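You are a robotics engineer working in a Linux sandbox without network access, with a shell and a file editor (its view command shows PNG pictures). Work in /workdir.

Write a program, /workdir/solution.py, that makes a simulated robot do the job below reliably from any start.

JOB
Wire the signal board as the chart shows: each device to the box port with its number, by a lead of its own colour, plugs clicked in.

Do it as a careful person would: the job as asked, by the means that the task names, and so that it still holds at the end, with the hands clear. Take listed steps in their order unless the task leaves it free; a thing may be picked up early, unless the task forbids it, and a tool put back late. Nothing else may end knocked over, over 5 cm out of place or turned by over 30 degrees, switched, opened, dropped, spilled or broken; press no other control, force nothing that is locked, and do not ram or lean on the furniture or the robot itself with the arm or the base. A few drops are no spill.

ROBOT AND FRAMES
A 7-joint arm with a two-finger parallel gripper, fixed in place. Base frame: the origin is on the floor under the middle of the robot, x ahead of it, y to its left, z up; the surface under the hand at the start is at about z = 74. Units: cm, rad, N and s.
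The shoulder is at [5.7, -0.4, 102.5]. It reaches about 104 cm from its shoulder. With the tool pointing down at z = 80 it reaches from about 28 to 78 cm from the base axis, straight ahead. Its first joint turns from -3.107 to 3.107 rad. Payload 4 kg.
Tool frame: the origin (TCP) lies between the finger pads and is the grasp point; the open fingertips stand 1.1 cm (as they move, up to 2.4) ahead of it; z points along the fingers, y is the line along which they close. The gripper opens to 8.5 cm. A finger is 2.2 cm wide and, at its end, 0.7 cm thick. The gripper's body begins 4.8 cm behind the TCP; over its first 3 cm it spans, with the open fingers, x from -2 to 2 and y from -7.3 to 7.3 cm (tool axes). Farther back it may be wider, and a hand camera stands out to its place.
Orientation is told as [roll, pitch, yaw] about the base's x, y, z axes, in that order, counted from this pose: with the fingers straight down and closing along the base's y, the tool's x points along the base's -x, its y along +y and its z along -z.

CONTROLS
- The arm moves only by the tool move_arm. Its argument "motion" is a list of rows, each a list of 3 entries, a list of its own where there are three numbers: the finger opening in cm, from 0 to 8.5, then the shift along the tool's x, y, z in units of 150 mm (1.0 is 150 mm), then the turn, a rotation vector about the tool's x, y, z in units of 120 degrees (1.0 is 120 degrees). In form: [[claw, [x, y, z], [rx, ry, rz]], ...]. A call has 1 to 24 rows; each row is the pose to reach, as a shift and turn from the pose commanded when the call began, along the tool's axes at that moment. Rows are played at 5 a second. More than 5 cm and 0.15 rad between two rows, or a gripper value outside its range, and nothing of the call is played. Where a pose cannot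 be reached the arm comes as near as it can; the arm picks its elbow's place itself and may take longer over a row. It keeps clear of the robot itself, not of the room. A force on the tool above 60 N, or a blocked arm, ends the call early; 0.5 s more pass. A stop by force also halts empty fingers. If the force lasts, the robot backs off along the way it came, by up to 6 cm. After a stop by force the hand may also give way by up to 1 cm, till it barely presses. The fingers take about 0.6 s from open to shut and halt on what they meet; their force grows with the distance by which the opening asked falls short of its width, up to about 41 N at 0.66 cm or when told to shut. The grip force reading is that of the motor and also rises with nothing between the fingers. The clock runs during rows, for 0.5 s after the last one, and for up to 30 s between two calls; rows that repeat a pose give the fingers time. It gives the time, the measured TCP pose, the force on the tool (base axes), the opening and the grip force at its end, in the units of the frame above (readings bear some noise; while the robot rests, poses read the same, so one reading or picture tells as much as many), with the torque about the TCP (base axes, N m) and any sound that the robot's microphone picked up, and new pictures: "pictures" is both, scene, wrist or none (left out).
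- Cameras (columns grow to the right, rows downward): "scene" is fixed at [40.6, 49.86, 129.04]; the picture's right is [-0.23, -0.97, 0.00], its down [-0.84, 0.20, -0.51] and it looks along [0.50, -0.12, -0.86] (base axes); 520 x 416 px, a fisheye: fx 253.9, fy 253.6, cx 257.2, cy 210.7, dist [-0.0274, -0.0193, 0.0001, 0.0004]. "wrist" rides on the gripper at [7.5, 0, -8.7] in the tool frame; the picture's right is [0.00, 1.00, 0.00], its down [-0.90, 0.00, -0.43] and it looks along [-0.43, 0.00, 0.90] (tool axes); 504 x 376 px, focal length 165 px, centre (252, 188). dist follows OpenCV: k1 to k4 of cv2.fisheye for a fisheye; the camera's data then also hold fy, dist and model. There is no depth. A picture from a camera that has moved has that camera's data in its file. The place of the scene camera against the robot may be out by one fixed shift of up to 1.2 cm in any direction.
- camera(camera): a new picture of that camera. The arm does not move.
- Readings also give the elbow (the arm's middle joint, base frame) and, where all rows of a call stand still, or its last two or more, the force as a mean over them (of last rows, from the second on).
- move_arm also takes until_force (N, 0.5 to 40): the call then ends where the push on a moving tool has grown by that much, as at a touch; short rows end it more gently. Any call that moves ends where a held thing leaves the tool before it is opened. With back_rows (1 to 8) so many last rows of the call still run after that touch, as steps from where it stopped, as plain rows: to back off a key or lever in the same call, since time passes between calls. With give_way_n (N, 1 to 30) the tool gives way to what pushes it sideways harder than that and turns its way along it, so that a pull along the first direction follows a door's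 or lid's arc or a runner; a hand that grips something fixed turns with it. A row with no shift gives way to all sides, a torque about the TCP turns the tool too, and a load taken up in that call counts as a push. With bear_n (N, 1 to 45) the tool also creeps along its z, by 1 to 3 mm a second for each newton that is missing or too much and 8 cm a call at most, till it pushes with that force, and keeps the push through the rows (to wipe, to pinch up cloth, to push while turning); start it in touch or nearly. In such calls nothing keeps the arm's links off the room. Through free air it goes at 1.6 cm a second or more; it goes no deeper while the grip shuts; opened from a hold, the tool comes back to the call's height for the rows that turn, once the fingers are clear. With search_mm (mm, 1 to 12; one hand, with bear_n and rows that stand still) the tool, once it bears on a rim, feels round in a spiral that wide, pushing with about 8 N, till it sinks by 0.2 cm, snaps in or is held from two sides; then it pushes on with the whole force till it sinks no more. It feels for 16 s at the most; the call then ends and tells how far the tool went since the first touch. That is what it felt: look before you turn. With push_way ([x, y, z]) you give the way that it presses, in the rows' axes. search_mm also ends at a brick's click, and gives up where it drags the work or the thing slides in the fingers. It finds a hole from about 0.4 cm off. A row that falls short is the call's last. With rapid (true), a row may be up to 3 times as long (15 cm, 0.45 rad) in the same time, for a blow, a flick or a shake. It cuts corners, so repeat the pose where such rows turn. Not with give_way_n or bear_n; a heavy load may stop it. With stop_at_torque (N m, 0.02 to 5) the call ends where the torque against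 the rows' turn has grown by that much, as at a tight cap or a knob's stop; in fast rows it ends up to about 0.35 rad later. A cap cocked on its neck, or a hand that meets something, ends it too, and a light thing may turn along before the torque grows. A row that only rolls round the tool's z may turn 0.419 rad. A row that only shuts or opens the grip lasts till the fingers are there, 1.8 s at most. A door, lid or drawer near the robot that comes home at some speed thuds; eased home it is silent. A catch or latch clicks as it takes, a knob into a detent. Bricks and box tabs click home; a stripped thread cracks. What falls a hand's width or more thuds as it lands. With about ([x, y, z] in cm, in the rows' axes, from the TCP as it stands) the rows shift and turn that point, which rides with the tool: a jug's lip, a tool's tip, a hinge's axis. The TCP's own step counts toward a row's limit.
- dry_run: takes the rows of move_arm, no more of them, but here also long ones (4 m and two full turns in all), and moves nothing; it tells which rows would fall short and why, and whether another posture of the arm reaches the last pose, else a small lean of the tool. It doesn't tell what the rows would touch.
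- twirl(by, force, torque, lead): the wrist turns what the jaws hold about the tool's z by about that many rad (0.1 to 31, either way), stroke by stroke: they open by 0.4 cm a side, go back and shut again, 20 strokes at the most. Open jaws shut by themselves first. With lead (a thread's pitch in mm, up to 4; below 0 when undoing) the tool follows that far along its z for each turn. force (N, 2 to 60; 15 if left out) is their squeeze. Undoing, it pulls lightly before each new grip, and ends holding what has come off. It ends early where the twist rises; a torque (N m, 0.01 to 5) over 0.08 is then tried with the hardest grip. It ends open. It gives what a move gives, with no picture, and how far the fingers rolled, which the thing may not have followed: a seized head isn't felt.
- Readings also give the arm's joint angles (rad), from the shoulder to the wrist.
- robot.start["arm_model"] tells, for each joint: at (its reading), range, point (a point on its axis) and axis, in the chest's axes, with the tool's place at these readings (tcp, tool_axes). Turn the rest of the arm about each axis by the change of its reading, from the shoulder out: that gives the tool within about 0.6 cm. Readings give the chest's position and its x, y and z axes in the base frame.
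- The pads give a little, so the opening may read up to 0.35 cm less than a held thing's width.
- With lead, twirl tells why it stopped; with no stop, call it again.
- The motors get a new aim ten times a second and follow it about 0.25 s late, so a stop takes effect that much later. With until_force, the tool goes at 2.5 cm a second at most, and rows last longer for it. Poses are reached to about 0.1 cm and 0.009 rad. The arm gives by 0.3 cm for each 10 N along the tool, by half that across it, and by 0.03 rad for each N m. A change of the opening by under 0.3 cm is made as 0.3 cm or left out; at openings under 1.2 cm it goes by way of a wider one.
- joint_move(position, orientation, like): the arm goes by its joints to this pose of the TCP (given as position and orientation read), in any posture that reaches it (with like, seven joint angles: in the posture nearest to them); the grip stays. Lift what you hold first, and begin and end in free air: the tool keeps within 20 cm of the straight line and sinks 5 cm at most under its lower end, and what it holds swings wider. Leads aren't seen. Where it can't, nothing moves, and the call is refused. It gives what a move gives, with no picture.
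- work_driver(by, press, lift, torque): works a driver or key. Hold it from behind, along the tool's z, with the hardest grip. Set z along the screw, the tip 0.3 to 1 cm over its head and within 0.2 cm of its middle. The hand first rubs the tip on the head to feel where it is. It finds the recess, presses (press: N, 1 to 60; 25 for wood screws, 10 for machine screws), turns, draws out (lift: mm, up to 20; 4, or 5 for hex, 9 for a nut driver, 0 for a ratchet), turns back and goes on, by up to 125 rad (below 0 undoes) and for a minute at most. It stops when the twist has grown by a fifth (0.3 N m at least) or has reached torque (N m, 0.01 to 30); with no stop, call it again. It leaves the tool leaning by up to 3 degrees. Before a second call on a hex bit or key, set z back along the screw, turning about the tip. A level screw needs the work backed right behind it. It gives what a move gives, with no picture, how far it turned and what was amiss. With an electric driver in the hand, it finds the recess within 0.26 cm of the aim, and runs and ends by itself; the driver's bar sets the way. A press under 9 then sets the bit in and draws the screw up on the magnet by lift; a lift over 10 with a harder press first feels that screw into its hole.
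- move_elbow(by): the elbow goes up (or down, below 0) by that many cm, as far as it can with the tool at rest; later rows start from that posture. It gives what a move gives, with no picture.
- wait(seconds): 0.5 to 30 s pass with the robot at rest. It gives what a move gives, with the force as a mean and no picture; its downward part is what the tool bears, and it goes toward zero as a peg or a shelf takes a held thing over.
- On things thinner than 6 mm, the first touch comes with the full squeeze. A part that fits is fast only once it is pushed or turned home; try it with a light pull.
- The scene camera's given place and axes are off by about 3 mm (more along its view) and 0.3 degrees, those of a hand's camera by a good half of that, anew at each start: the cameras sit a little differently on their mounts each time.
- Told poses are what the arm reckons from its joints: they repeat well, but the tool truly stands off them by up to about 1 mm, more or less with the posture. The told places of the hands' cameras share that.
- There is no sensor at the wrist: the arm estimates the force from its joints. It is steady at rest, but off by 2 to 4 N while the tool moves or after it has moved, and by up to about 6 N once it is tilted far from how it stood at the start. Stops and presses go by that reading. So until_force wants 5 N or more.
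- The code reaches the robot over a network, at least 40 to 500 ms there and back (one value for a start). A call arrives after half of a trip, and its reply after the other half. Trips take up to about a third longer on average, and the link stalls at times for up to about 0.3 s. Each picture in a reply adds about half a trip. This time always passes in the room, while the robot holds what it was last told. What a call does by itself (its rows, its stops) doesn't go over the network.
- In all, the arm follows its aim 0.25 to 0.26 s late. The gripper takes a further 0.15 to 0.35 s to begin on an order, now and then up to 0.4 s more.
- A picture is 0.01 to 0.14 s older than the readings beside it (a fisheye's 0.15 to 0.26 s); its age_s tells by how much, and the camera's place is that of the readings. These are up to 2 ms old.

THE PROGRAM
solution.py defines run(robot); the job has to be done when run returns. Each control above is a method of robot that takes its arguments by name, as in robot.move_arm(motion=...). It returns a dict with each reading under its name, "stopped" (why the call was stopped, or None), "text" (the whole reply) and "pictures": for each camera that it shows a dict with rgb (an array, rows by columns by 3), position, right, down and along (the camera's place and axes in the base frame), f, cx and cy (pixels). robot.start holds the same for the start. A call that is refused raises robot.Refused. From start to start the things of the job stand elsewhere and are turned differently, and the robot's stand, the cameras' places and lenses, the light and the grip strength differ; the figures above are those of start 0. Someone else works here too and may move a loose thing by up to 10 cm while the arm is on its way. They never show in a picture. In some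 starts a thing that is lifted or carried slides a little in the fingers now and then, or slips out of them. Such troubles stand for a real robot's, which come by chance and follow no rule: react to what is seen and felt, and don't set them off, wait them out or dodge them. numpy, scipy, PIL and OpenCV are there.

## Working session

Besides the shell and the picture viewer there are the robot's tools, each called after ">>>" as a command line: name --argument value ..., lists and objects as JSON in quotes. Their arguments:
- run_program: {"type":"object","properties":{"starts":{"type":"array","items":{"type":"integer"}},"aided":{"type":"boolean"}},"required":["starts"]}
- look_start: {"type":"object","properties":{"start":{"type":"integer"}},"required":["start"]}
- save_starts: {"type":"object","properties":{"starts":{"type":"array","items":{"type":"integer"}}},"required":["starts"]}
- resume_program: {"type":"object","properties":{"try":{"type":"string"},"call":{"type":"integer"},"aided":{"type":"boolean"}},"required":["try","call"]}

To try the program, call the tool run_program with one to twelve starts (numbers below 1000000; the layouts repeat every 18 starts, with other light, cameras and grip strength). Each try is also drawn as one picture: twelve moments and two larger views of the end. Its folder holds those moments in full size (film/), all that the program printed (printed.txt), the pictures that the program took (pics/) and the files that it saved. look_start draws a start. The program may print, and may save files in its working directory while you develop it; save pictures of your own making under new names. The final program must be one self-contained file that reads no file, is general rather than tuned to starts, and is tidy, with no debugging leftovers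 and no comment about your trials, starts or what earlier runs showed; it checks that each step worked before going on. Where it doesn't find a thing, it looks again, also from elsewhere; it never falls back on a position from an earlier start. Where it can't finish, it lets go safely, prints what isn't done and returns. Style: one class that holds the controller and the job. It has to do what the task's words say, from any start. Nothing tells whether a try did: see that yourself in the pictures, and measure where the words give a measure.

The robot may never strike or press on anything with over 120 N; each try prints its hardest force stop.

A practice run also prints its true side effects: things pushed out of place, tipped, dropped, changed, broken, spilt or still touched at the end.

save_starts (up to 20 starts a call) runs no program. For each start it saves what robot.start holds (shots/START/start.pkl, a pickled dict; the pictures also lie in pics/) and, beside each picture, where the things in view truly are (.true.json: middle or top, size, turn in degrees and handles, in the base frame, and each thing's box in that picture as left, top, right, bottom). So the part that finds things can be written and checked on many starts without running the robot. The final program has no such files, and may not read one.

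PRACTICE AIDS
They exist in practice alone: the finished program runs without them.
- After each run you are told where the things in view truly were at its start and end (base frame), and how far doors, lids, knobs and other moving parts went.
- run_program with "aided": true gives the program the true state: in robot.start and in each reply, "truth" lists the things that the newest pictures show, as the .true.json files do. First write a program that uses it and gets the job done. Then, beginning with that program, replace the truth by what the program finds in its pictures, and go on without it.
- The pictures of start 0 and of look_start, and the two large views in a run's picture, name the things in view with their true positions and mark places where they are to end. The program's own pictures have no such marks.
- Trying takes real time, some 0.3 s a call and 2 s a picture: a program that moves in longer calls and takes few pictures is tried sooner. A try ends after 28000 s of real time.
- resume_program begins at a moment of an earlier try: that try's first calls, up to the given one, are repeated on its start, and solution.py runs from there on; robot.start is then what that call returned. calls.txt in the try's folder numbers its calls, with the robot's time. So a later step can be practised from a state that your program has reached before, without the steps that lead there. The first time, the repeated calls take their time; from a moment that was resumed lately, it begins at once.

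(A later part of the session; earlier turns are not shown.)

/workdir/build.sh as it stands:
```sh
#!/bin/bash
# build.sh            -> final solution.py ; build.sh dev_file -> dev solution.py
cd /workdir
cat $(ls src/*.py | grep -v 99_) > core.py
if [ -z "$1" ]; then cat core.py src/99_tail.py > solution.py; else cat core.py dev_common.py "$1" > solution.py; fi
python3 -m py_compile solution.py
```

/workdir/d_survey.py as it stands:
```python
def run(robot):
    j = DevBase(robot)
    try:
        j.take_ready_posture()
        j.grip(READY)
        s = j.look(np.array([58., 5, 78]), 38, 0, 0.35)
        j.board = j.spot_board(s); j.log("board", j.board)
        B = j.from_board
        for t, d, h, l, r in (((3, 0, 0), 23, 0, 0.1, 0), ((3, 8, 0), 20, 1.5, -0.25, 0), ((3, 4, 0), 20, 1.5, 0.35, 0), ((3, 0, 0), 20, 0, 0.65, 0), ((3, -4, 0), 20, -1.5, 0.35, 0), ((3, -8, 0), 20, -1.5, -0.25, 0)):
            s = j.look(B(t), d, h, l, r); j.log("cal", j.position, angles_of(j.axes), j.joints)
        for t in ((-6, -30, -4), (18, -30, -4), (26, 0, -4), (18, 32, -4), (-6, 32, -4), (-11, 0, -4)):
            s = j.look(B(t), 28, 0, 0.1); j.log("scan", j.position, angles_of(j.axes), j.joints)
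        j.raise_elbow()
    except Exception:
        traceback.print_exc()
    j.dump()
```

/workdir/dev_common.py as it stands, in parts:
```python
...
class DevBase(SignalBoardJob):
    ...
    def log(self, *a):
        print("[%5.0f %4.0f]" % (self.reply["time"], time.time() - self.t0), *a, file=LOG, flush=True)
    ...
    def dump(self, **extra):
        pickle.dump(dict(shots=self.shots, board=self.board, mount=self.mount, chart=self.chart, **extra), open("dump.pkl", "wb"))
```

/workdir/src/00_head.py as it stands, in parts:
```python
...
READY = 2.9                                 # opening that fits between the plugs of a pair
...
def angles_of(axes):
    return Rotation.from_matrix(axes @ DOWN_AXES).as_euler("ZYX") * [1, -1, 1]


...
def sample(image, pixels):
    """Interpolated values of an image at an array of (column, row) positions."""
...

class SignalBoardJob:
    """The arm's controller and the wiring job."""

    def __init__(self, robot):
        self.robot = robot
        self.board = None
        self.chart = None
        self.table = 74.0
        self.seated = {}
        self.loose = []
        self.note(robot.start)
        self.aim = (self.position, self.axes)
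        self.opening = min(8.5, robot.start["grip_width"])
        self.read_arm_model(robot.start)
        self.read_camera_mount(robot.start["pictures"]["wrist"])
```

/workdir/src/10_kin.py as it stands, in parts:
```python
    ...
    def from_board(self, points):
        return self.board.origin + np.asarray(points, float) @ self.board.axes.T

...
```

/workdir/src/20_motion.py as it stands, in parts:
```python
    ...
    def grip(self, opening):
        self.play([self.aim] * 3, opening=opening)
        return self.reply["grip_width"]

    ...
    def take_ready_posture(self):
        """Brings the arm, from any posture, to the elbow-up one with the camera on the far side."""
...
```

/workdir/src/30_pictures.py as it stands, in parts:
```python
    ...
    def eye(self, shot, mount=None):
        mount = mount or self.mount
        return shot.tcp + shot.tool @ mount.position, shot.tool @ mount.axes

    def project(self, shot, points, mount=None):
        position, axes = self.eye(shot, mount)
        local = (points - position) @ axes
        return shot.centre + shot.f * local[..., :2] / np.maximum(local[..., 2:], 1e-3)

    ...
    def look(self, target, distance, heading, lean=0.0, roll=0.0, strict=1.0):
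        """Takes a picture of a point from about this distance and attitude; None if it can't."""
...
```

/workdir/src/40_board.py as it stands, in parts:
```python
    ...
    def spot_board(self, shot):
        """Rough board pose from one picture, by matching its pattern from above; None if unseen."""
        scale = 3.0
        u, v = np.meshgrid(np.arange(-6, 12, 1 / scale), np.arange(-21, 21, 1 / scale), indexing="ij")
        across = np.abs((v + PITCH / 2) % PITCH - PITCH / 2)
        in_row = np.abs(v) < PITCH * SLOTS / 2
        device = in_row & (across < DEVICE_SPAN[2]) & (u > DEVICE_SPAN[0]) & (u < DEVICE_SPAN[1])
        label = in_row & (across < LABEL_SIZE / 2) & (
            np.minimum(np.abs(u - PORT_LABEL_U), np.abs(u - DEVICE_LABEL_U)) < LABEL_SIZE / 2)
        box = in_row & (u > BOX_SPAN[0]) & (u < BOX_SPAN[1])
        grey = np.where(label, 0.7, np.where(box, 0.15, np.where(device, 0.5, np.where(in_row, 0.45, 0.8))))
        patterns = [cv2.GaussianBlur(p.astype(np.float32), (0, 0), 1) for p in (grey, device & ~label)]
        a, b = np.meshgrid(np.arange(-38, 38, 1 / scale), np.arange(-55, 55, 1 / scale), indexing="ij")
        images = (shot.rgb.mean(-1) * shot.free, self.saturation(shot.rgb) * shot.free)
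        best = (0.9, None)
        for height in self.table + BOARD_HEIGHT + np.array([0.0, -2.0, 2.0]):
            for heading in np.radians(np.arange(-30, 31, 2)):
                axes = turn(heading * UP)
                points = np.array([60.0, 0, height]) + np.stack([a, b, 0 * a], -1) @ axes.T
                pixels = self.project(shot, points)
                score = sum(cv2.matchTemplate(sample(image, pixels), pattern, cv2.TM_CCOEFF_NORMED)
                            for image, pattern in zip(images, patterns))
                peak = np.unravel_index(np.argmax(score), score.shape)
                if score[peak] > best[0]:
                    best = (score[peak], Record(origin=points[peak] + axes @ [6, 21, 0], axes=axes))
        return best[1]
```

View /workdir/v/s.png

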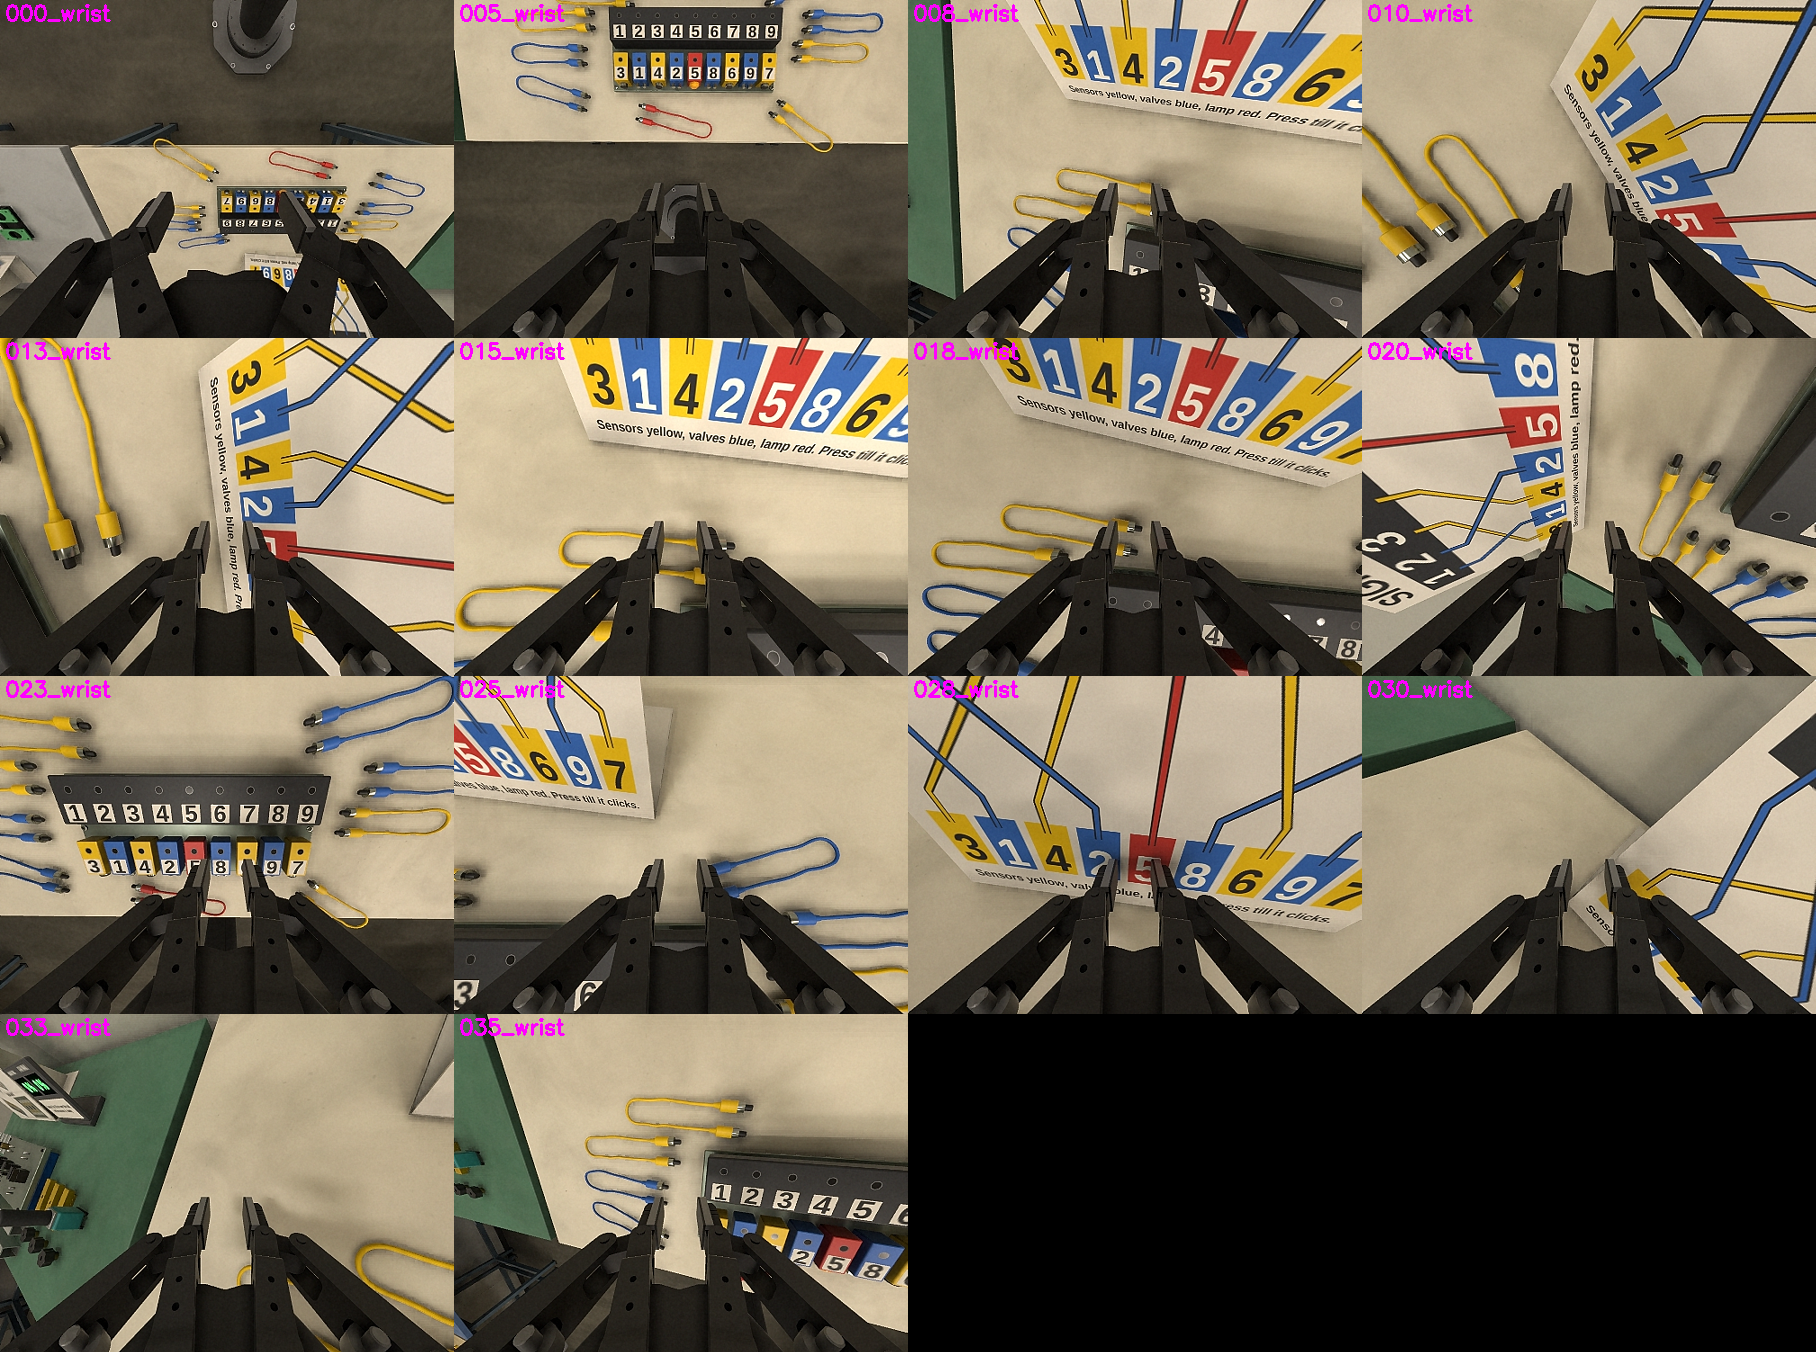

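```bash
cd /workdir; cat > off.py <<'EOF'
# offline helpers
import pickle,glob,sys,numpy as np,cv2,time
from core import *
np.set_printoptions(precision=2,suppress=True,linewidth=200)
class FakeRobot:
    class Refused(Exception): pass
def load(tag):
    d=sorted(glob.glob('runs/*'+tag))[-1]
    st=int(d.split('start')[-1])
    D=pickle.load(open(d+'/dump.pkl','rb'))
    r=FakeRobot(); r.start=pickle.load(open('shots/%d/start.pkl'%(st%18),'rb'))
    j=SignalBoardJob(r); j.mount=D['mount']; j.board=D['board']; j.chart=D['chart']
    if j.board is not None and 'table' in D: j.table=D['table']
    shots=[]
    for s in D['shots']:
        s.rgb=s.rgb.astype(np.float32)
        if not hasattr(s,'free'):
            rows,columns=np.indices(s.rgb.shape[:2])
            s.free=(rows<s.centre[1]+4.5+0.6*np.maximum(np.abs(columns-s.centre[0])-50,0)).astype(np.float32)
        shots.append(s)
    return j,shots,D
def save(name,ims,cols=1,scale=1):
    ims=[np.clip(i,0,255).astype(np.uint8) for i in ims]
    ims=[np.dstack([i]*3) if i.ndim==2 else i for i in ims]
    H=max(i.shape[0] for i in ims);W=max(i.shape[1] for i in ims)
    ims=[cv2.copyMakeBorder(i,0,H-i.shape[0]+2,0,W-i.shape[1]+2,cv2.BORDER_CONSTANT) for i in ims]
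    while len(ims)%cols: ims.append(ims[0]*0)
    im=np.vstack([np.hstack(ims[i:i+cols]) for i in range(0,len(ims),cols)])
    if scale!=1: im=cv2.resize(im,None,fx=scale,fy=scale,interpolation=cv2.INTER_CUBIC if scale>1 else cv2.INTER_AREA)
    cv2.imwrite('v/'+name+'.png',im[...,::-1])
EOF
python3 - <<'EOF'
import re
p='/workdir/src/00_head.py'; s=open(p).read()
s=s.replace('''class SignalBoardJob:
''','''def correlate(image, pattern, floor):
    """Normalised correlation that stays near zero where the image varies by less than the floor."""
    pattern = (pattern - pattern.mean()) / (pattern.std() * pattern.size)
    window = np.full(pattern.shape, 1 / pattern.size, np.float32)
    mean, square = (cv2.matchTemplate(i, window, cv2.TM_CCORR) for i in (image, image * image))
    spread = np.sqrt(np.maximum(square - mean * mean, 0) + floor ** 2)
    return cv2.matchTemplate(image, pattern.astype(np.float32), cv2.TM_CCORR) / spread


class SignalBoardJob:
''')
open(p,'w').write(s)
p='/workdir/src/40_board.py'; s=open(p).read()
s=s.replace('''score = sum(cv2.matchTemplate(sample(image, pixels), pattern, cv2.TM_CCOEFF_NORMED)
                            for image, pattern in zip(images, patterns))''','''score = sum(correlate(sample(image, pixels), pattern, 0.04) for image, pattern in zip(images, patterns))''')
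s=s.replace("images = (shot.rgb.mean(-1) * shot.free,","images = (shot.rgb.mean(-1) * shot.free / 255,")
s=s.replace("        return best[1]","        print(best[0])\n        return best[1]")
open(p,'w').write(s)
EOF
./build.sh d_survey.py; python3 - <<'EOF'
from off import *
for t in ('010_start14','010_start15'):
    j,shots,D=load(t); t0=time.time(); print(j.spot_board(shots[0]),time.time()-t0)
EOF
```

```text
1.3436096
namespace(origin=array([51.33,  7.  , 78.  ]), axes=array([[1., 0., 0.],
       [0., 1., 0.],
       [0., 0., 1.]])) 1.6232490539550781
1.2227895
namespace(origin=array([66.33,  1.67, 78.  ]), axes=array([[1., 0., 0.],
       [0., 1., 0.],
       [0., 0., 1.]])) 1.150862216949463
```

```bash
cd /workdir; sed -i '/print(best\[0\])/d' src/40_board.py
cat > d_survey.py <<'EOF'
def run(robot):
    j = DevBase(robot)
    try:
        j.take_ready_posture()
        j.grip(READY)
        s = j.look(np.array([58., 6, 78]), 44, 0, 0.25)
        j.board = j.spot_board(s); j.log("board", j.board)
        j.chart = Record(origin=j.board.origin, axes=j.board.axes, low=(20, -60, -9), high=(60, 60, 28))
        B = j.from_board
        for t, d, h, l, r in (((26, 0, 0), 48, 0, 0.7, 0), ((3, 0, 0), 21, 0, 0.1, 0), ((3, 8, 0), 20, 1.5, -0.25, 0), ((3, 4, 0), 20, 1.5, 0.35, 0), ((3, 0, 0), 20, 0, 0.65, 0), ((3, -4, 0), 20, -1.5, 0.35, 0), ((3, -8, 0), 20, -1.5, -0.25, 0)):
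            s = j.look(B(t), d, h, l, r); j.log("cal", s is not None, j.position, angles_of(j.axes), j.joints)
        for t in ((-6, -28, -4), (16, -28, -4), (16, 30, -4), (-6, 30, -4)):
            s = j.look(B(t), 28, 0, 0.1); j.log("scan", s is not None, j.position, angles_of(j.axes), j.joints)
    except Exception:
        traceback.print_exc()
    j.dump()
EOF
./build.sh d_survey.py
```

```text
(no output)
```

>>> run_program --starts '[1,2,3,4,6,9,12,17]'

```text
start 1: the program ran to its end; ended at 54 s after 28 calls; force stops 0; side effects: none; picture: runs/011_start1/film.png
truly, at the start (base frame, cm): yellow lead middle [62.1, 52.5, 74.3]; yellow plug middle [60.5, 42.5, 74.8], turned 110.0 degrees; yellow plug middle [63.9, 42.6, 74.8], turned 160.0 degrees; blue lead middle [40.1, 52.4, 74.3]; blue plug middle [37.8, 42.6, 74.8], turned 43.0 degrees; blue plug middle [41.2, 42.4, 74.8], turned 148.0 degrees; yellow lead middle [73.6, 54.6, 74.3]; yellow plug middle [72.8, 44.6, 74.8], turned 115.0 degrees; yellow plug middle [76.1, 44.9, 74.8], turned 164.0 degrees; blue lead middle [53.0, 56.3, 74.3]; blue plug middle [52.6, 46.2, 74.8], turned 54.0 degrees; blue plug middle [56.0, 46.7, 74.8], turned 159.0 degrees; red lead middle [37.6, 11.8, 74.3]; red plug middle [36.4, 21.9, 74.8], turned -156.0 degrees; red plug middle [39.8, 21.7, 74.8], turned -29.0 degrees; blue lead middle [62.6, -19.8, 74.3]
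truly, at the end (base frame, cm): yellow lead middle [62.1, 52.5, 74.3]; blue lead middle [40.1, 52.4, 74.3]; blue plug middle [37.8, 42.6, 74.8], turned 43.0 degrees; blue plug middle [41.2, 42.4, 74.8], turned 148.0 degrees; yellow lead middle [73.6, 54.6, 74.3]; blue lead middle [53.0, 56.3, 74.3]; blue plug middle [52.6, 46.2, 74.8], turned 54.0 degrees; blue plug middle [56.0, 46.7, 74.8], turned 159.0 degrees; red lead middle [37.6, 11.8, 74.3]; red plug middle [36.4, 21.9, 74.8], turned -156.0 degrees; red plug middle [39.8, 21.7, 74.8], turned -29.0 degrees; blue lead middle [62.6, -19.8, 74.3]; blue plug middle [60.2, -10.0, 74.8], turned -72.0 degrees; blue plug middle [63.5, -9.7, 74.8], turned -46.0 degrees; yellow lead middle [55.2, -19.5, 74.3]; yellow plug middle [53.5, -9.6, 74.8], turned -39.0 degrees

start 2: the program ran to its end; ended at 58 s after 27 calls; force stops 0; side effects: none; picture: runs/011_start2/film.png
truly, at the start (base frame, cm): yellow lead middle [62.5, 38.3, 74.3]; yellow plug middle [60.3, 28.5, 74.8], turned 107.0 degrees; yellow plug middle [63.7, 28.3, 74.8], turned 156.0 degrees; blue lead middle [40.4, 38.8, 74.3]; blue plug middle [40.6, 28.8, 74.8], turned 57.0 degrees; blue plug middle [43.9, 29.4, 74.8], turned 162.0 degrees; yellow lead middle [67.5, 42.0, 74.3]; yellow plug middle [67.8, 31.9, 74.8], turned 121.0 degrees; yellow plug middle [71.1, 32.5, 74.8], turned 170.0 degrees; blue lead middle [55.6, 36.5, 74.3]; blue plug middle [53.3, 26.7, 74.8], turned 43.0 degrees; blue plug middle [56.7, 26.5, 74.8], turned 148.0 degrees; red lead middle [37.2, -5.5, 74.3]; red plug middle [36.9, 4.7, 74.8], turned -161.0 degrees; red plug middle [40.2, 4.2, 74.8], turned -34.0 degrees; blue lead middle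 [62.0, -34.6, 74.3]
truly, at the end (base frame, cm): blue lead middle [40.4, 38.8, 74.3]; blue plug middle [40.6, 28.8, 74.8], turned 57.0 degrees; blue plug middle [43.9, 29.4, 74.8], turned 162.0 degrees; yellow lead middle [67.5, 42.0, 74.3]; blue lead middle [55.6, 36.5, 74.3]; blue plug middle [53.3, 26.7, 74.8], turned 43.0 degrees; blue plug middle [56.7, 26.5, 74.8], turned 148.0 degrees; red lead middle [37.2, -5.5, 74.3]; red plug middle [36.9, 4.7, 74.8], turned -161.0 degrees; red plug middle [40.2, 4.2, 74.8], turned -34.0 degrees; blue lead middle [62.0, -34.6, 74.3]; blue plug middle [60.3, -24.6, 74.8], turned -80.0 degrees; blue plug middle [63.7, -24.6, 74.8], turned -48.0 degrees; yellow lead middle [55.4, -33.1, 74.3]; yellow plug middle [53.6, -23.3, 74.8], turned -35.0 degrees; yellow plug middle [57.0, -23.2, 74.8], turned -33.0 degrees

start 3: the program ran to its end; ended at 52 s after 26 calls; force stops 0; side effects: none; picture: runs/011_start3/film.png
truly, at the start (base frame, cm): yellow lead middle [70.6, 40.0, 75.1]; yellow plug middle [70.6, 30.1, 74.8], turned 35.0 degrees; yellow plug middle [73.7, 31.2, 74.8], turned -166.0 degrees; blue lead middle [43.1, 37.5, 74.3]; blue plug middle [37.3, 29.3, 74.8], turned 21.0 degrees; blue plug middle [40.4, 27.9, 74.8], turned 127.0 degrees; yellow lead middle [69.2, 47.4, 74.3]; yellow plug middle [66.1, 37.8, 74.8], turned 86.0 degrees; yellow plug middle [69.4, 37.3, 74.8], turned 161.0 degrees; blue lead middle [60.2, 46.8, 74.3]; blue plug middle [55.1, 38.1, 74.8], turned 26.0 degrees; blue plug middle [58.3, 36.9, 74.8], turned 131.0 degrees; red lead middle [41.7, 8.0, 74.3]; red plug middle [37.5, 17.1, 74.8], turned -146.0 degrees; red plug middle [40.7, 18.2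, 74.8], turned -34.0 degrees; blue lead middle [64.3, -15.4, 74.3]
truly, at the end (base frame, cm): yellow lead middle [70.6, 40.0, 75.1]; blue lead middle [43.1, 37.5, 74.3]; blue plug middle [37.3, 29.3, 74.8], turned 21.0 degrees; blue plug middle [40.4, 27.9, 74.8], turned 127.0 degrees; blue lead middle [60.2, 46.8, 74.3]; blue plug middle [55.1, 38.1, 74.8], turned 26.0 degrees; blue plug middle [58.3, 36.9, 74.8], turned 131.0 degrees; red lead middle [41.7, 8.0, 74.3]; red plug middle [37.5, 17.1, 74.8], turned -146.0 degrees; red plug middle [40.7, 18.2, 74.8], turned -34.0 degrees; blue lead middle [64.3, -15.4, 74.3]; blue plug middle [67.0, -5.7, 74.8], turned -149.0 degrees; blue plug middle [70.1, -7.1, 74.8], turned -108.0 degrees; yellow lead middle [58.4, -22.8, 74.5]; yellow plug middle [57.6, -12.7, 74.8], turned 176.0 degrees; yellow plug middle [61.1, -13.2, 74.8], turned 165.0 degrees

start 4: the program ran to its end; ended at 63 s after 29 calls; force stops 0; side effects: none; picture: runs/011_start4/film.png
truly, at the start (base frame, cm): yellow lead middle [57.0, 43.5, 74.3]; yellow plug middle [55.3, 33.5, 74.8], turned 100.0 degrees; yellow plug middle [58.7, 33.5, 74.8], turned 161.0 degrees; blue lead middle [34.0, 33.6, 74.3]; blue plug middle [31.5, 23.8, 74.8], turned 42.0 degrees; blue plug middle [34.9, 23.6, 74.8], turned 147.0 degrees; yellow lead middle [69.9, 31.9, 74.3]; yellow plug middle [65.4, 22.8, 74.8], turned 93.0 degrees; yellow plug middle [68.7, 21.8, 74.8], turned 143.0 degrees; blue lead middle [49.9, 42.5, 74.3]; blue plug middle [48.5, 32.5, 74.8], turned 48.0 degrees; blue plug middle [51.9, 32.6, 74.8], turned 153.0 degrees; red lead middle [35.4, 5.5, 74.3]; red plug middle [34.0, 15.6, 74.8], turned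 -155.0 degrees; red plug middle [37.4, 15.4, 74.8], turned -29.0 degrees; blue lead middle [62.4, -22.6, 74.3]
truly, at the end (base frame, cm): yellow lead middle [57.0, 43.5, 74.3]; blue lead middle [34.0, 33.6, 74.3]; blue plug middle [31.5, 23.8, 74.8], turned 42.0 degrees; blue plug middle [34.9, 23.6, 74.8], turned 147.0 degrees; blue lead middle [49.9, 42.5, 74.3]; blue plug middle [48.5, 32.5, 74.8], turned 48.0 degrees; blue plug middle [51.9, 32.6, 74.8], turned 153.0 degrees; red lead middle [35.4, 5.5, 74.3]; red plug middle [34.0, 15.6, 74.8], turned -155.0 degrees; red plug middle [37.4, 15.4, 74.8], turned -29.0 degrees; blue lead middle [62.4, -22.6, 74.3]; yellow lead middle [52.3, -27.5, 74.3]; yellow plug middle [51.4, -17.5, 74.8], turned -41.0 degrees; yellow plug middle [54.8, -17.8, 74.8], turned -39.0 degrees; blue lead middle [69.4, -21.4, 74.3]; yellow lead middle [45.4, -28.2, 74.3]

start 6: the program ran to its end; ended at 56 s after 26 calls; force stops 0; side effects: none; picture: runs/011_start6/film.png
truly, at the start (base frame, cm): yellow lead middle [72.7, 53.9, 74.3]; yellow plug middle [70.3, 44.1, 74.8], turned 106.0 degrees; yellow plug middle [73.7, 43.8, 74.8], turned 155.0 degrees; blue lead middle [50.7, 42.3, 74.3]; blue plug middle [49.7, 32.0, 74.8], turned 33.0 degrees; blue plug middle [53.0, 32.8, 74.8], turned 28.0 degrees; yellow lead middle [78.8, 53.9, 74.3]; yellow plug middle [77.5, 43.9, 74.8], turned 112.0 degrees; yellow plug middle [80.9, 44.0, 74.8], turned 161.0 degrees; blue lead middle [51.4, 50.6, 74.5]; blue plug middle [54.2, 41.2, 74.8], turned 16.0 degrees; blue plug middle [57.3, 42.4, 74.8], turned 28.0 degrees; red lead middle [47.4, 7.4, 74.3]; red plug middle [47.2, 17.5, 74.8], turned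 -161.0 degrees; red plug middle [50.6, 17.0, 74.8], turned -35.0 degrees; blue lead middle [72.9, -18.7, 74.3]
truly, at the end (base frame, cm): yellow lead middle [72.7, 53.9, 74.3]; yellow plug middle [70.3, 44.1, 74.8], turned 106.0 degrees; yellow plug middle [73.7, 43.8, 74.8], turned 155.0 degrees; blue lead middle [50.7, 42.3, 74.3]; blue plug middle [49.7, 32.0, 74.8], turned 33.0 degrees; blue plug middle [53.0, 32.8, 74.8], turned 28.0 degrees; yellow lead middle [78.8, 53.9, 74.3]; yellow plug middle [77.5, 43.9, 74.8], turned 112.0 degrees; yellow plug middle [80.9, 44.0, 74.8], turned 161.0 degrees; blue lead middle [51.4, 50.6, 74.5]; blue plug middle [54.2, 41.2, 74.8], turned 16.0 degrees; blue plug middle [57.3, 42.4, 74.8], turned 28.0 degrees; red lead middle [47.4, 7.4, 74.3]; red plug middle [47.2, 17.5, 74.8], turned -161.0 degrees; red plug middle [50.6, 17.0, 74.8], turned -35.0 degrees; blue lead middle [72.9, -18.7, 74.3]

start 9: the program ran to its end; ended at 52 s after 27 calls; force stops 0; side effects: none; picture: runs/011_start9/film.png
truly, at the start (base frame, cm): yellow lead middle [61.7, 43.2, 74.3]; yellow plug middle [60.0, 33.3, 74.8], turned 110.0 degrees; yellow plug middle [63.4, 33.3, 74.8], turned 159.0 degrees; blue lead middle [41.5, 40.5, 74.3]; blue plug middle [40.9, 30.5, 74.8], turned 53.0 degrees; blue plug middle [44.3, 30.9, 74.8], turned 158.0 degrees; yellow lead middle [71.8, 36.8, 74.3]; yellow plug middle [67.4, 27.7, 74.8], turned 93.0 degrees; yellow plug middle [70.7, 26.8, 74.8], turned 143.0 degrees; blue lead middle [50.9, 42.1, 74.3]; blue plug middle [51.6, 32.1, 74.8], turned 60.0 degrees; blue plug middle [54.9, 32.9, 74.8], turned 166.0 degrees; red lead middle [36.1, 7.0, 74.3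]; red plug middle [38.3, 16.9, 74.8], turned 173.0 degrees; red plug middle [41.5, 15.6, 74.8], turned -61.0 degrees; blue lead middle [62.1, -29.0, 74.3]
truly, at the end (base frame, cm): yellow lead middle [61.7, 43.2, 74.3]; blue lead middle [41.5, 40.5, 74.3]; blue plug middle [40.9, 30.5, 74.8], turned 53.0 degrees; blue plug middle [44.3, 30.9, 74.8], turned 158.0 degrees; blue lead middle [50.9, 42.1, 74.3]; blue plug middle [51.6, 32.1, 74.8], turned 60.0 degrees; blue plug middle [54.9, 32.9, 74.8], turned 166.0 degrees; red lead middle [36.1, 7.0, 74.3]; red plug middle [38.3, 16.9, 74.8], turned 173.0 degrees; red plug middle [41.5, 15.6, 74.8], turned -61.0 degrees; blue lead middle [62.1, -29.0, 74.3]; blue plug middle [60.5, -19.0, 74.8], turned -76.0 degrees; blue plug middle [63.9, -19.1, 74.8], turned -51.0 degrees; yellow lead middle [55.9, -29.2, 74.3]; yellow plug middle [53.6, -19.4, 74.8], turned -31.0 degrees; yellow plug middle [57.0, -19.1, 74.8], turned -30.0 degrees

start 12: the program ran to its end; ended at 51 s after 27 calls; force stops 0; side effects: none; picture: runs/011_start12/film.png
truly, at the start (base frame, cm): yellow lead middle [75.8, 27.2, 74.4]; yellow plug middle [71.9, 17.8, 74.8], turned 166.0 degrees; yellow plug middle [75.1, 17.2, 74.8], turned 165.0 degrees; blue lead middle [44.3, 35.2, 74.3]; blue plug middle [44.5, 25.1, 74.8], turned 57.0 degrees; blue plug middle [47.8, 25.7, 74.8], turned 163.0 degrees; yellow lead middle [76.3, 34.0, 74.3]; yellow plug middle [69.5, 26.5, 74.8], turned 1.0 degrees; yellow plug middle [72.2, 24.8, 74.8], turned 123.0 degrees; blue lead middle [55.7, 38.0, 74.3]; blue plug middle [58.4, 28.3, 74.8], turned 72.0 degrees; blue plug middle [61.5, 29.7, 74.8], turned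 177.0 degrees; red lead middle [41.8, 2.2, 74.3]; red plug middle [41.6, 12.4, 74.8], turned -162.0 degrees; red plug middle [45.0, 11.8, 74.8], turned -35.0 degrees; blue lead middle [66.8, -34.8, 74.3]
truly, at the end (base frame, cm): yellow lead middle [75.8, 27.2, 74.4]; blue lead middle [44.3, 35.2, 74.3]; blue plug middle [44.5, 25.1, 74.8], turned 57.0 degrees; blue plug middle [47.8, 25.7, 74.8], turned 163.0 degrees; yellow lead middle [76.3, 34.0, 74.3]; yellow plug middle [69.5, 26.5, 74.8], turned 1.0 degrees; yellow plug middle [72.2, 24.8, 74.8], turned 123.0 degrees; blue lead middle [55.7, 38.0, 74.3]; blue plug middle [58.4, 28.3, 74.8], turned 72.0 degrees; blue plug middle [61.5, 29.7, 74.8], turned 177.0 degrees; red lead middle [41.8, 2.2, 74.3]; red plug middle [41.6, 12.4, 74.8], turned -162.0 degrees; red plug middle [45.0, 11.8, 74.8], turned -35.0 degrees; blue lead middle [66.8, -34.8, 74.3]; blue plug middle [65.3, -24.8, 74.8], turned -87.0 degrees; blue plug middle [68.7, -24.9, 74.8], turned -149.0 degrees

start 17: the program ran to its end; ended at 50 s after 27 calls; force stops 0; side effects: none; picture: runs/011_start17/film.png
truly, at the start (base frame, cm): yellow lead middle [72.0, 38.5, 74.3]; yellow plug middle [70.3, 28.5, 74.8], turned 100.0 degrees; yellow plug middle [73.7, 28.5, 74.8], turned 161.0 degrees; blue lead middle [50.2, 36.4, 74.3]; blue plug middle [49.6, 26.4, 74.8], turned 53.0 degrees; blue plug middle [53.0, 26.8, 74.8], turned 158.0 degrees; yellow lead middle [85.2, 31.8, 74.3]; yellow plug middle [90.1, 22.9, 74.8], turned 148.0 degrees; yellow plug middle [92.8, 25.0, 74.8], turned -162.0 degrees; blue lead middle [62.4, 37.1, 74.3]; blue plug middle [62.2, 27.1, 74.8], turned 55.0 degrees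; blue plug middle [65.5, 27.5, 74.8], turned 160.0 degrees; red lead middle [52.7, -11.1, 74.3]; red plug middle [49.2, -1.7, 74.8], turned -146.0 degrees; red plug middle [52.5, -0.9, 74.8], turned -7.0 degrees; blue lead middle [75.3, -26.2, 74.3]
truly, at the end (base frame, cm): blue lead middle [50.2, 36.4, 74.3]; blue plug middle [49.6, 26.4, 74.8], turned 53.0 degrees; blue plug middle [53.0, 26.8, 74.8], turned 158.0 degrees; blue lead middle [62.4, 37.1, 74.3]; blue plug middle [62.2, 27.1, 74.8], turned 55.0 degrees; blue plug middle [65.5, 27.5, 74.8], turned 160.0 degrees; red lead middle [52.7, -11.1, 74.3]; red plug middle [49.2, -1.7, 74.8], turned -146.0 degrees; red plug middle [52.5, -0.9, 74.8], turned -7.0 degrees; blue lead middle [75.3, -26.2, 74.3]; yellow lead middle [65.6, -34.1, 74.3]; blue lead middle [79.3, -35.8, 74.3]; yellow lead middle [55.1, -36.4, 74.3]; yellow plug middle [51.7, -27.0, 74.8], turned -26.0 degrees; yellow plug middle [55.0, -26.3, 74.8], turned -24.0 degrees
```

```bash
cd /workdir; ls runs | tail -8; for d in runs/011_*; do echo $d; grep -E "board|fail|False" $d/log.txt | cut -c1-150; tail -1 $d/log.txt | cut -c1-14; done
```

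```text
011_start1
011_start12
011_start17
011_start2
011_start3
011_start4
011_start6
011_start9
runs/011_start1
[   13    6] board namespace(origin=array([51., 17., 78.]), axes=array([[1., 0., 0.],
[   54   36] s
runs/011_start12
[   13    7] board namespace(origin=array([56.33,  2.  , 78.  ]), axes=array([[1., 0., 0.],
[   51   32] s
runs/011_start17
[   12    7] board namespace(origin=array([61.33,  1.67, 78.  ]), axes=array([[1., 0., 0.],
[   50   34] s
runs/011_start2
[   13    8] board namespace(origin=array([51.33,  2.  , 78.  ]), axes=array([[1., 0., 0.],
[   57   33] s
runs/011_start3
[   13    8] board namespace(origin=array([51.33, 12.  , 78.  ]), axes=array([[1., 0., 0.],
[   52   36] s
runs/011_start4
[   13    8] board namespace(origin=array([46.33,  7.  , 78.  ]), axes=array([[1., 0., 0.],
[   62   37] s
runs/011_start6
[   13    7] board namespace(origin=array([61.  , 16.67, 78.  ]), axes=array([[1., 0., 0.],
[   55   33] s
runs/011_start9
[   13    8] board namespace(origin=array([51.67,  7.  , 78.  ]), axes=array([[1., 0., 0.],
[   52   35] s
```

```bash
cd /workdir; python3 - <<'EOF'
from off import *
ims=[]
for st in (1,2,3,4,6,9,12,17):
    j,shots,D=load('011_start%d'%st)
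    ims+= [shots[0].rgb[:260],shots[1].rgb[:260]]
    print(st, j.eye(shots[1])[0], angles_of(shots[1].tool))
save('s',ims,4)
EOF
```

```text
1 [ 46.04  17.05 114.71] [-0.   0.7 -0. ]
2 [ 50.17  16.86 114.72] [-0.5   0.7   0.01]
3 [ 46.51  11.99 114.75] [-0.01  0.69  0.  ]
4 [ 45.2   21.83 114.74] [-0.5  0.7  0. ]
6 [ 56.03  16.67 114.74] [-0.   0.7  0. ]
9 [ 50.4   21.94 114.63] [-0.5   0.71  0.  ]
12 [ 55.1   16.87 114.64] [-0.5  0.7 -0. ]
17 [ 60.21  16.49 114.78] [-0.5   0.7   0.01]
```

View /workdir/v/s.png

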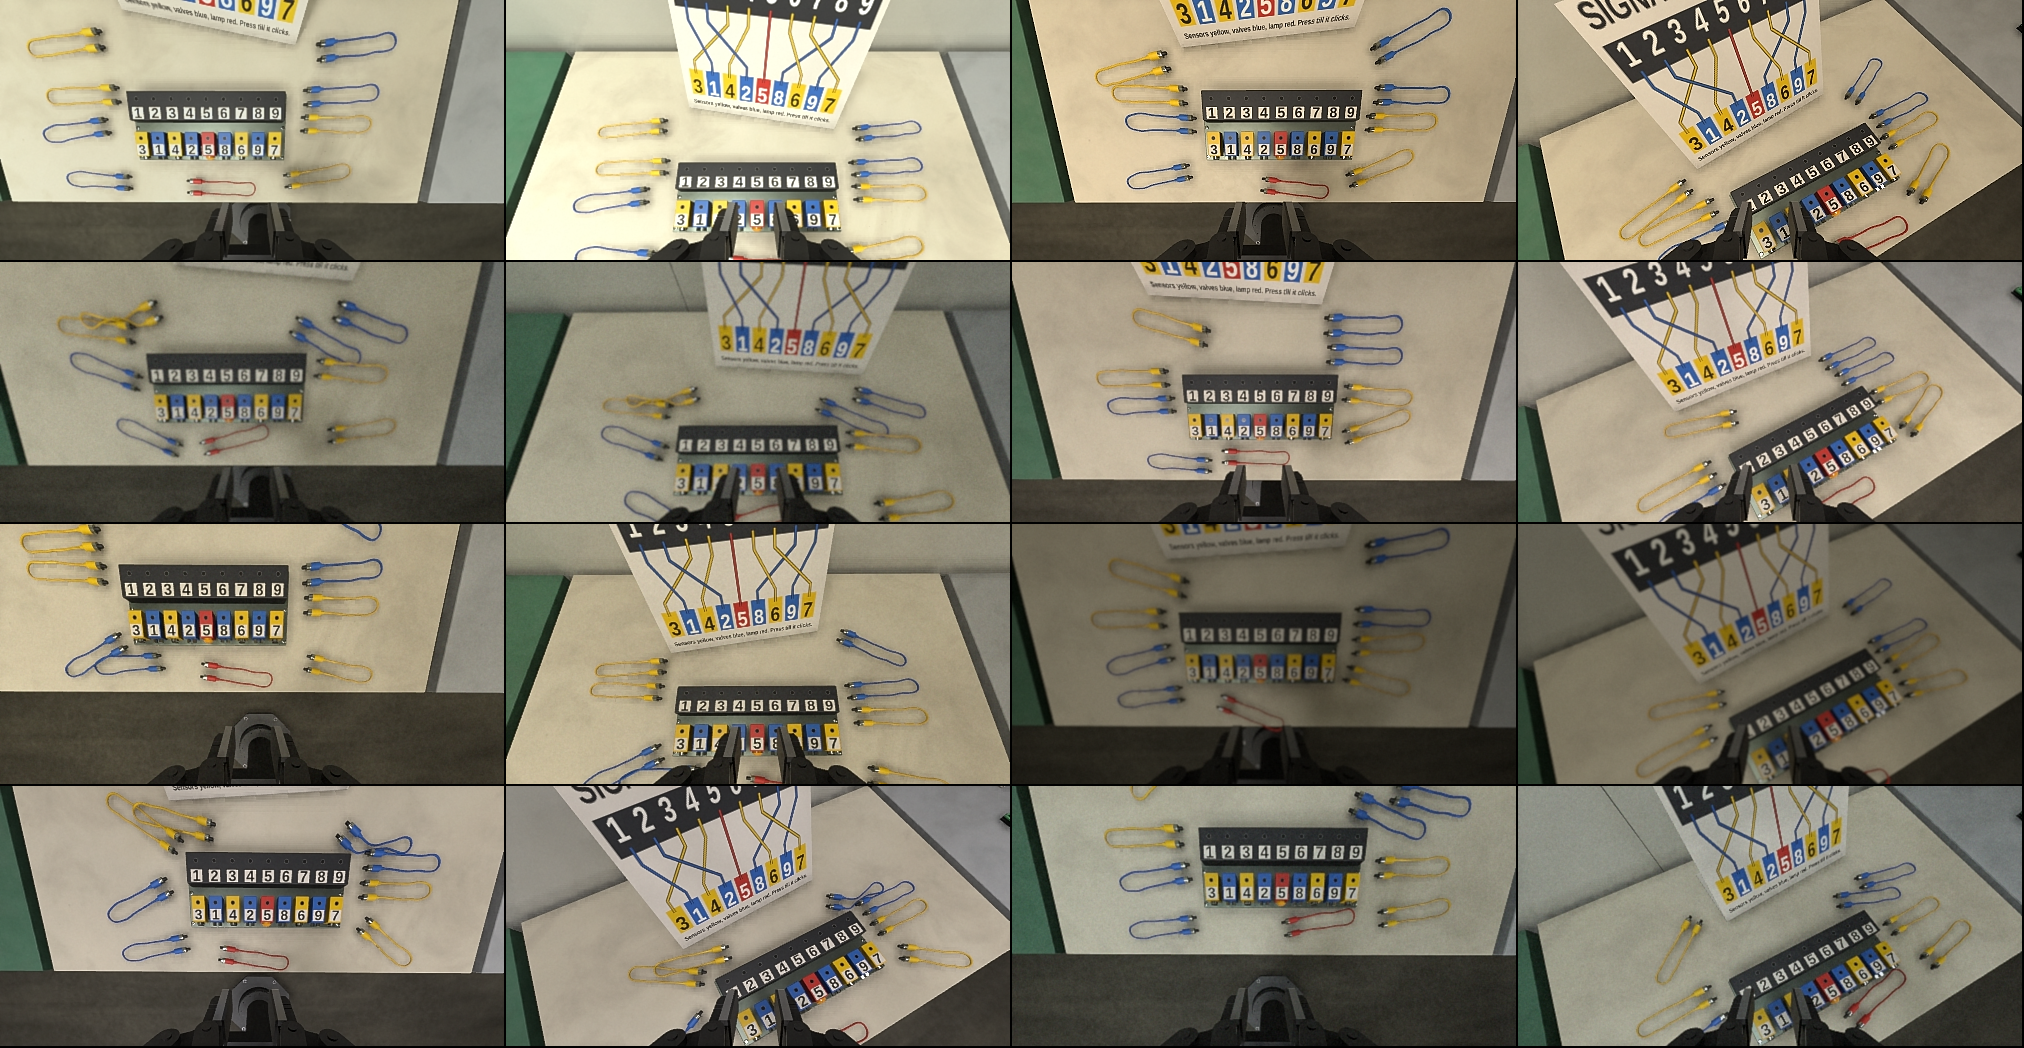

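```bash
cd /workdir; python3 - <<'EOF'
from off import *
ims=[]
for st in (1,3,9,12):
    j,shots,D=load('011_start%d'%st)
    u,v=np.meshgrid(np.arange(12,-6,-1/14),np.arange(21,-21,-1/14),indexing='ij')
    P=j.from_board(np.stack([u,v,0*u],-1))
    for k in (2,3,5):
        s=shots[k]; g=200/np.percentile(s.rgb,95)
        ims.append(sample(s.rgb*g,j.project(s,P)))
save('s',ims,3)
EOF
```

```text
(no output)
```

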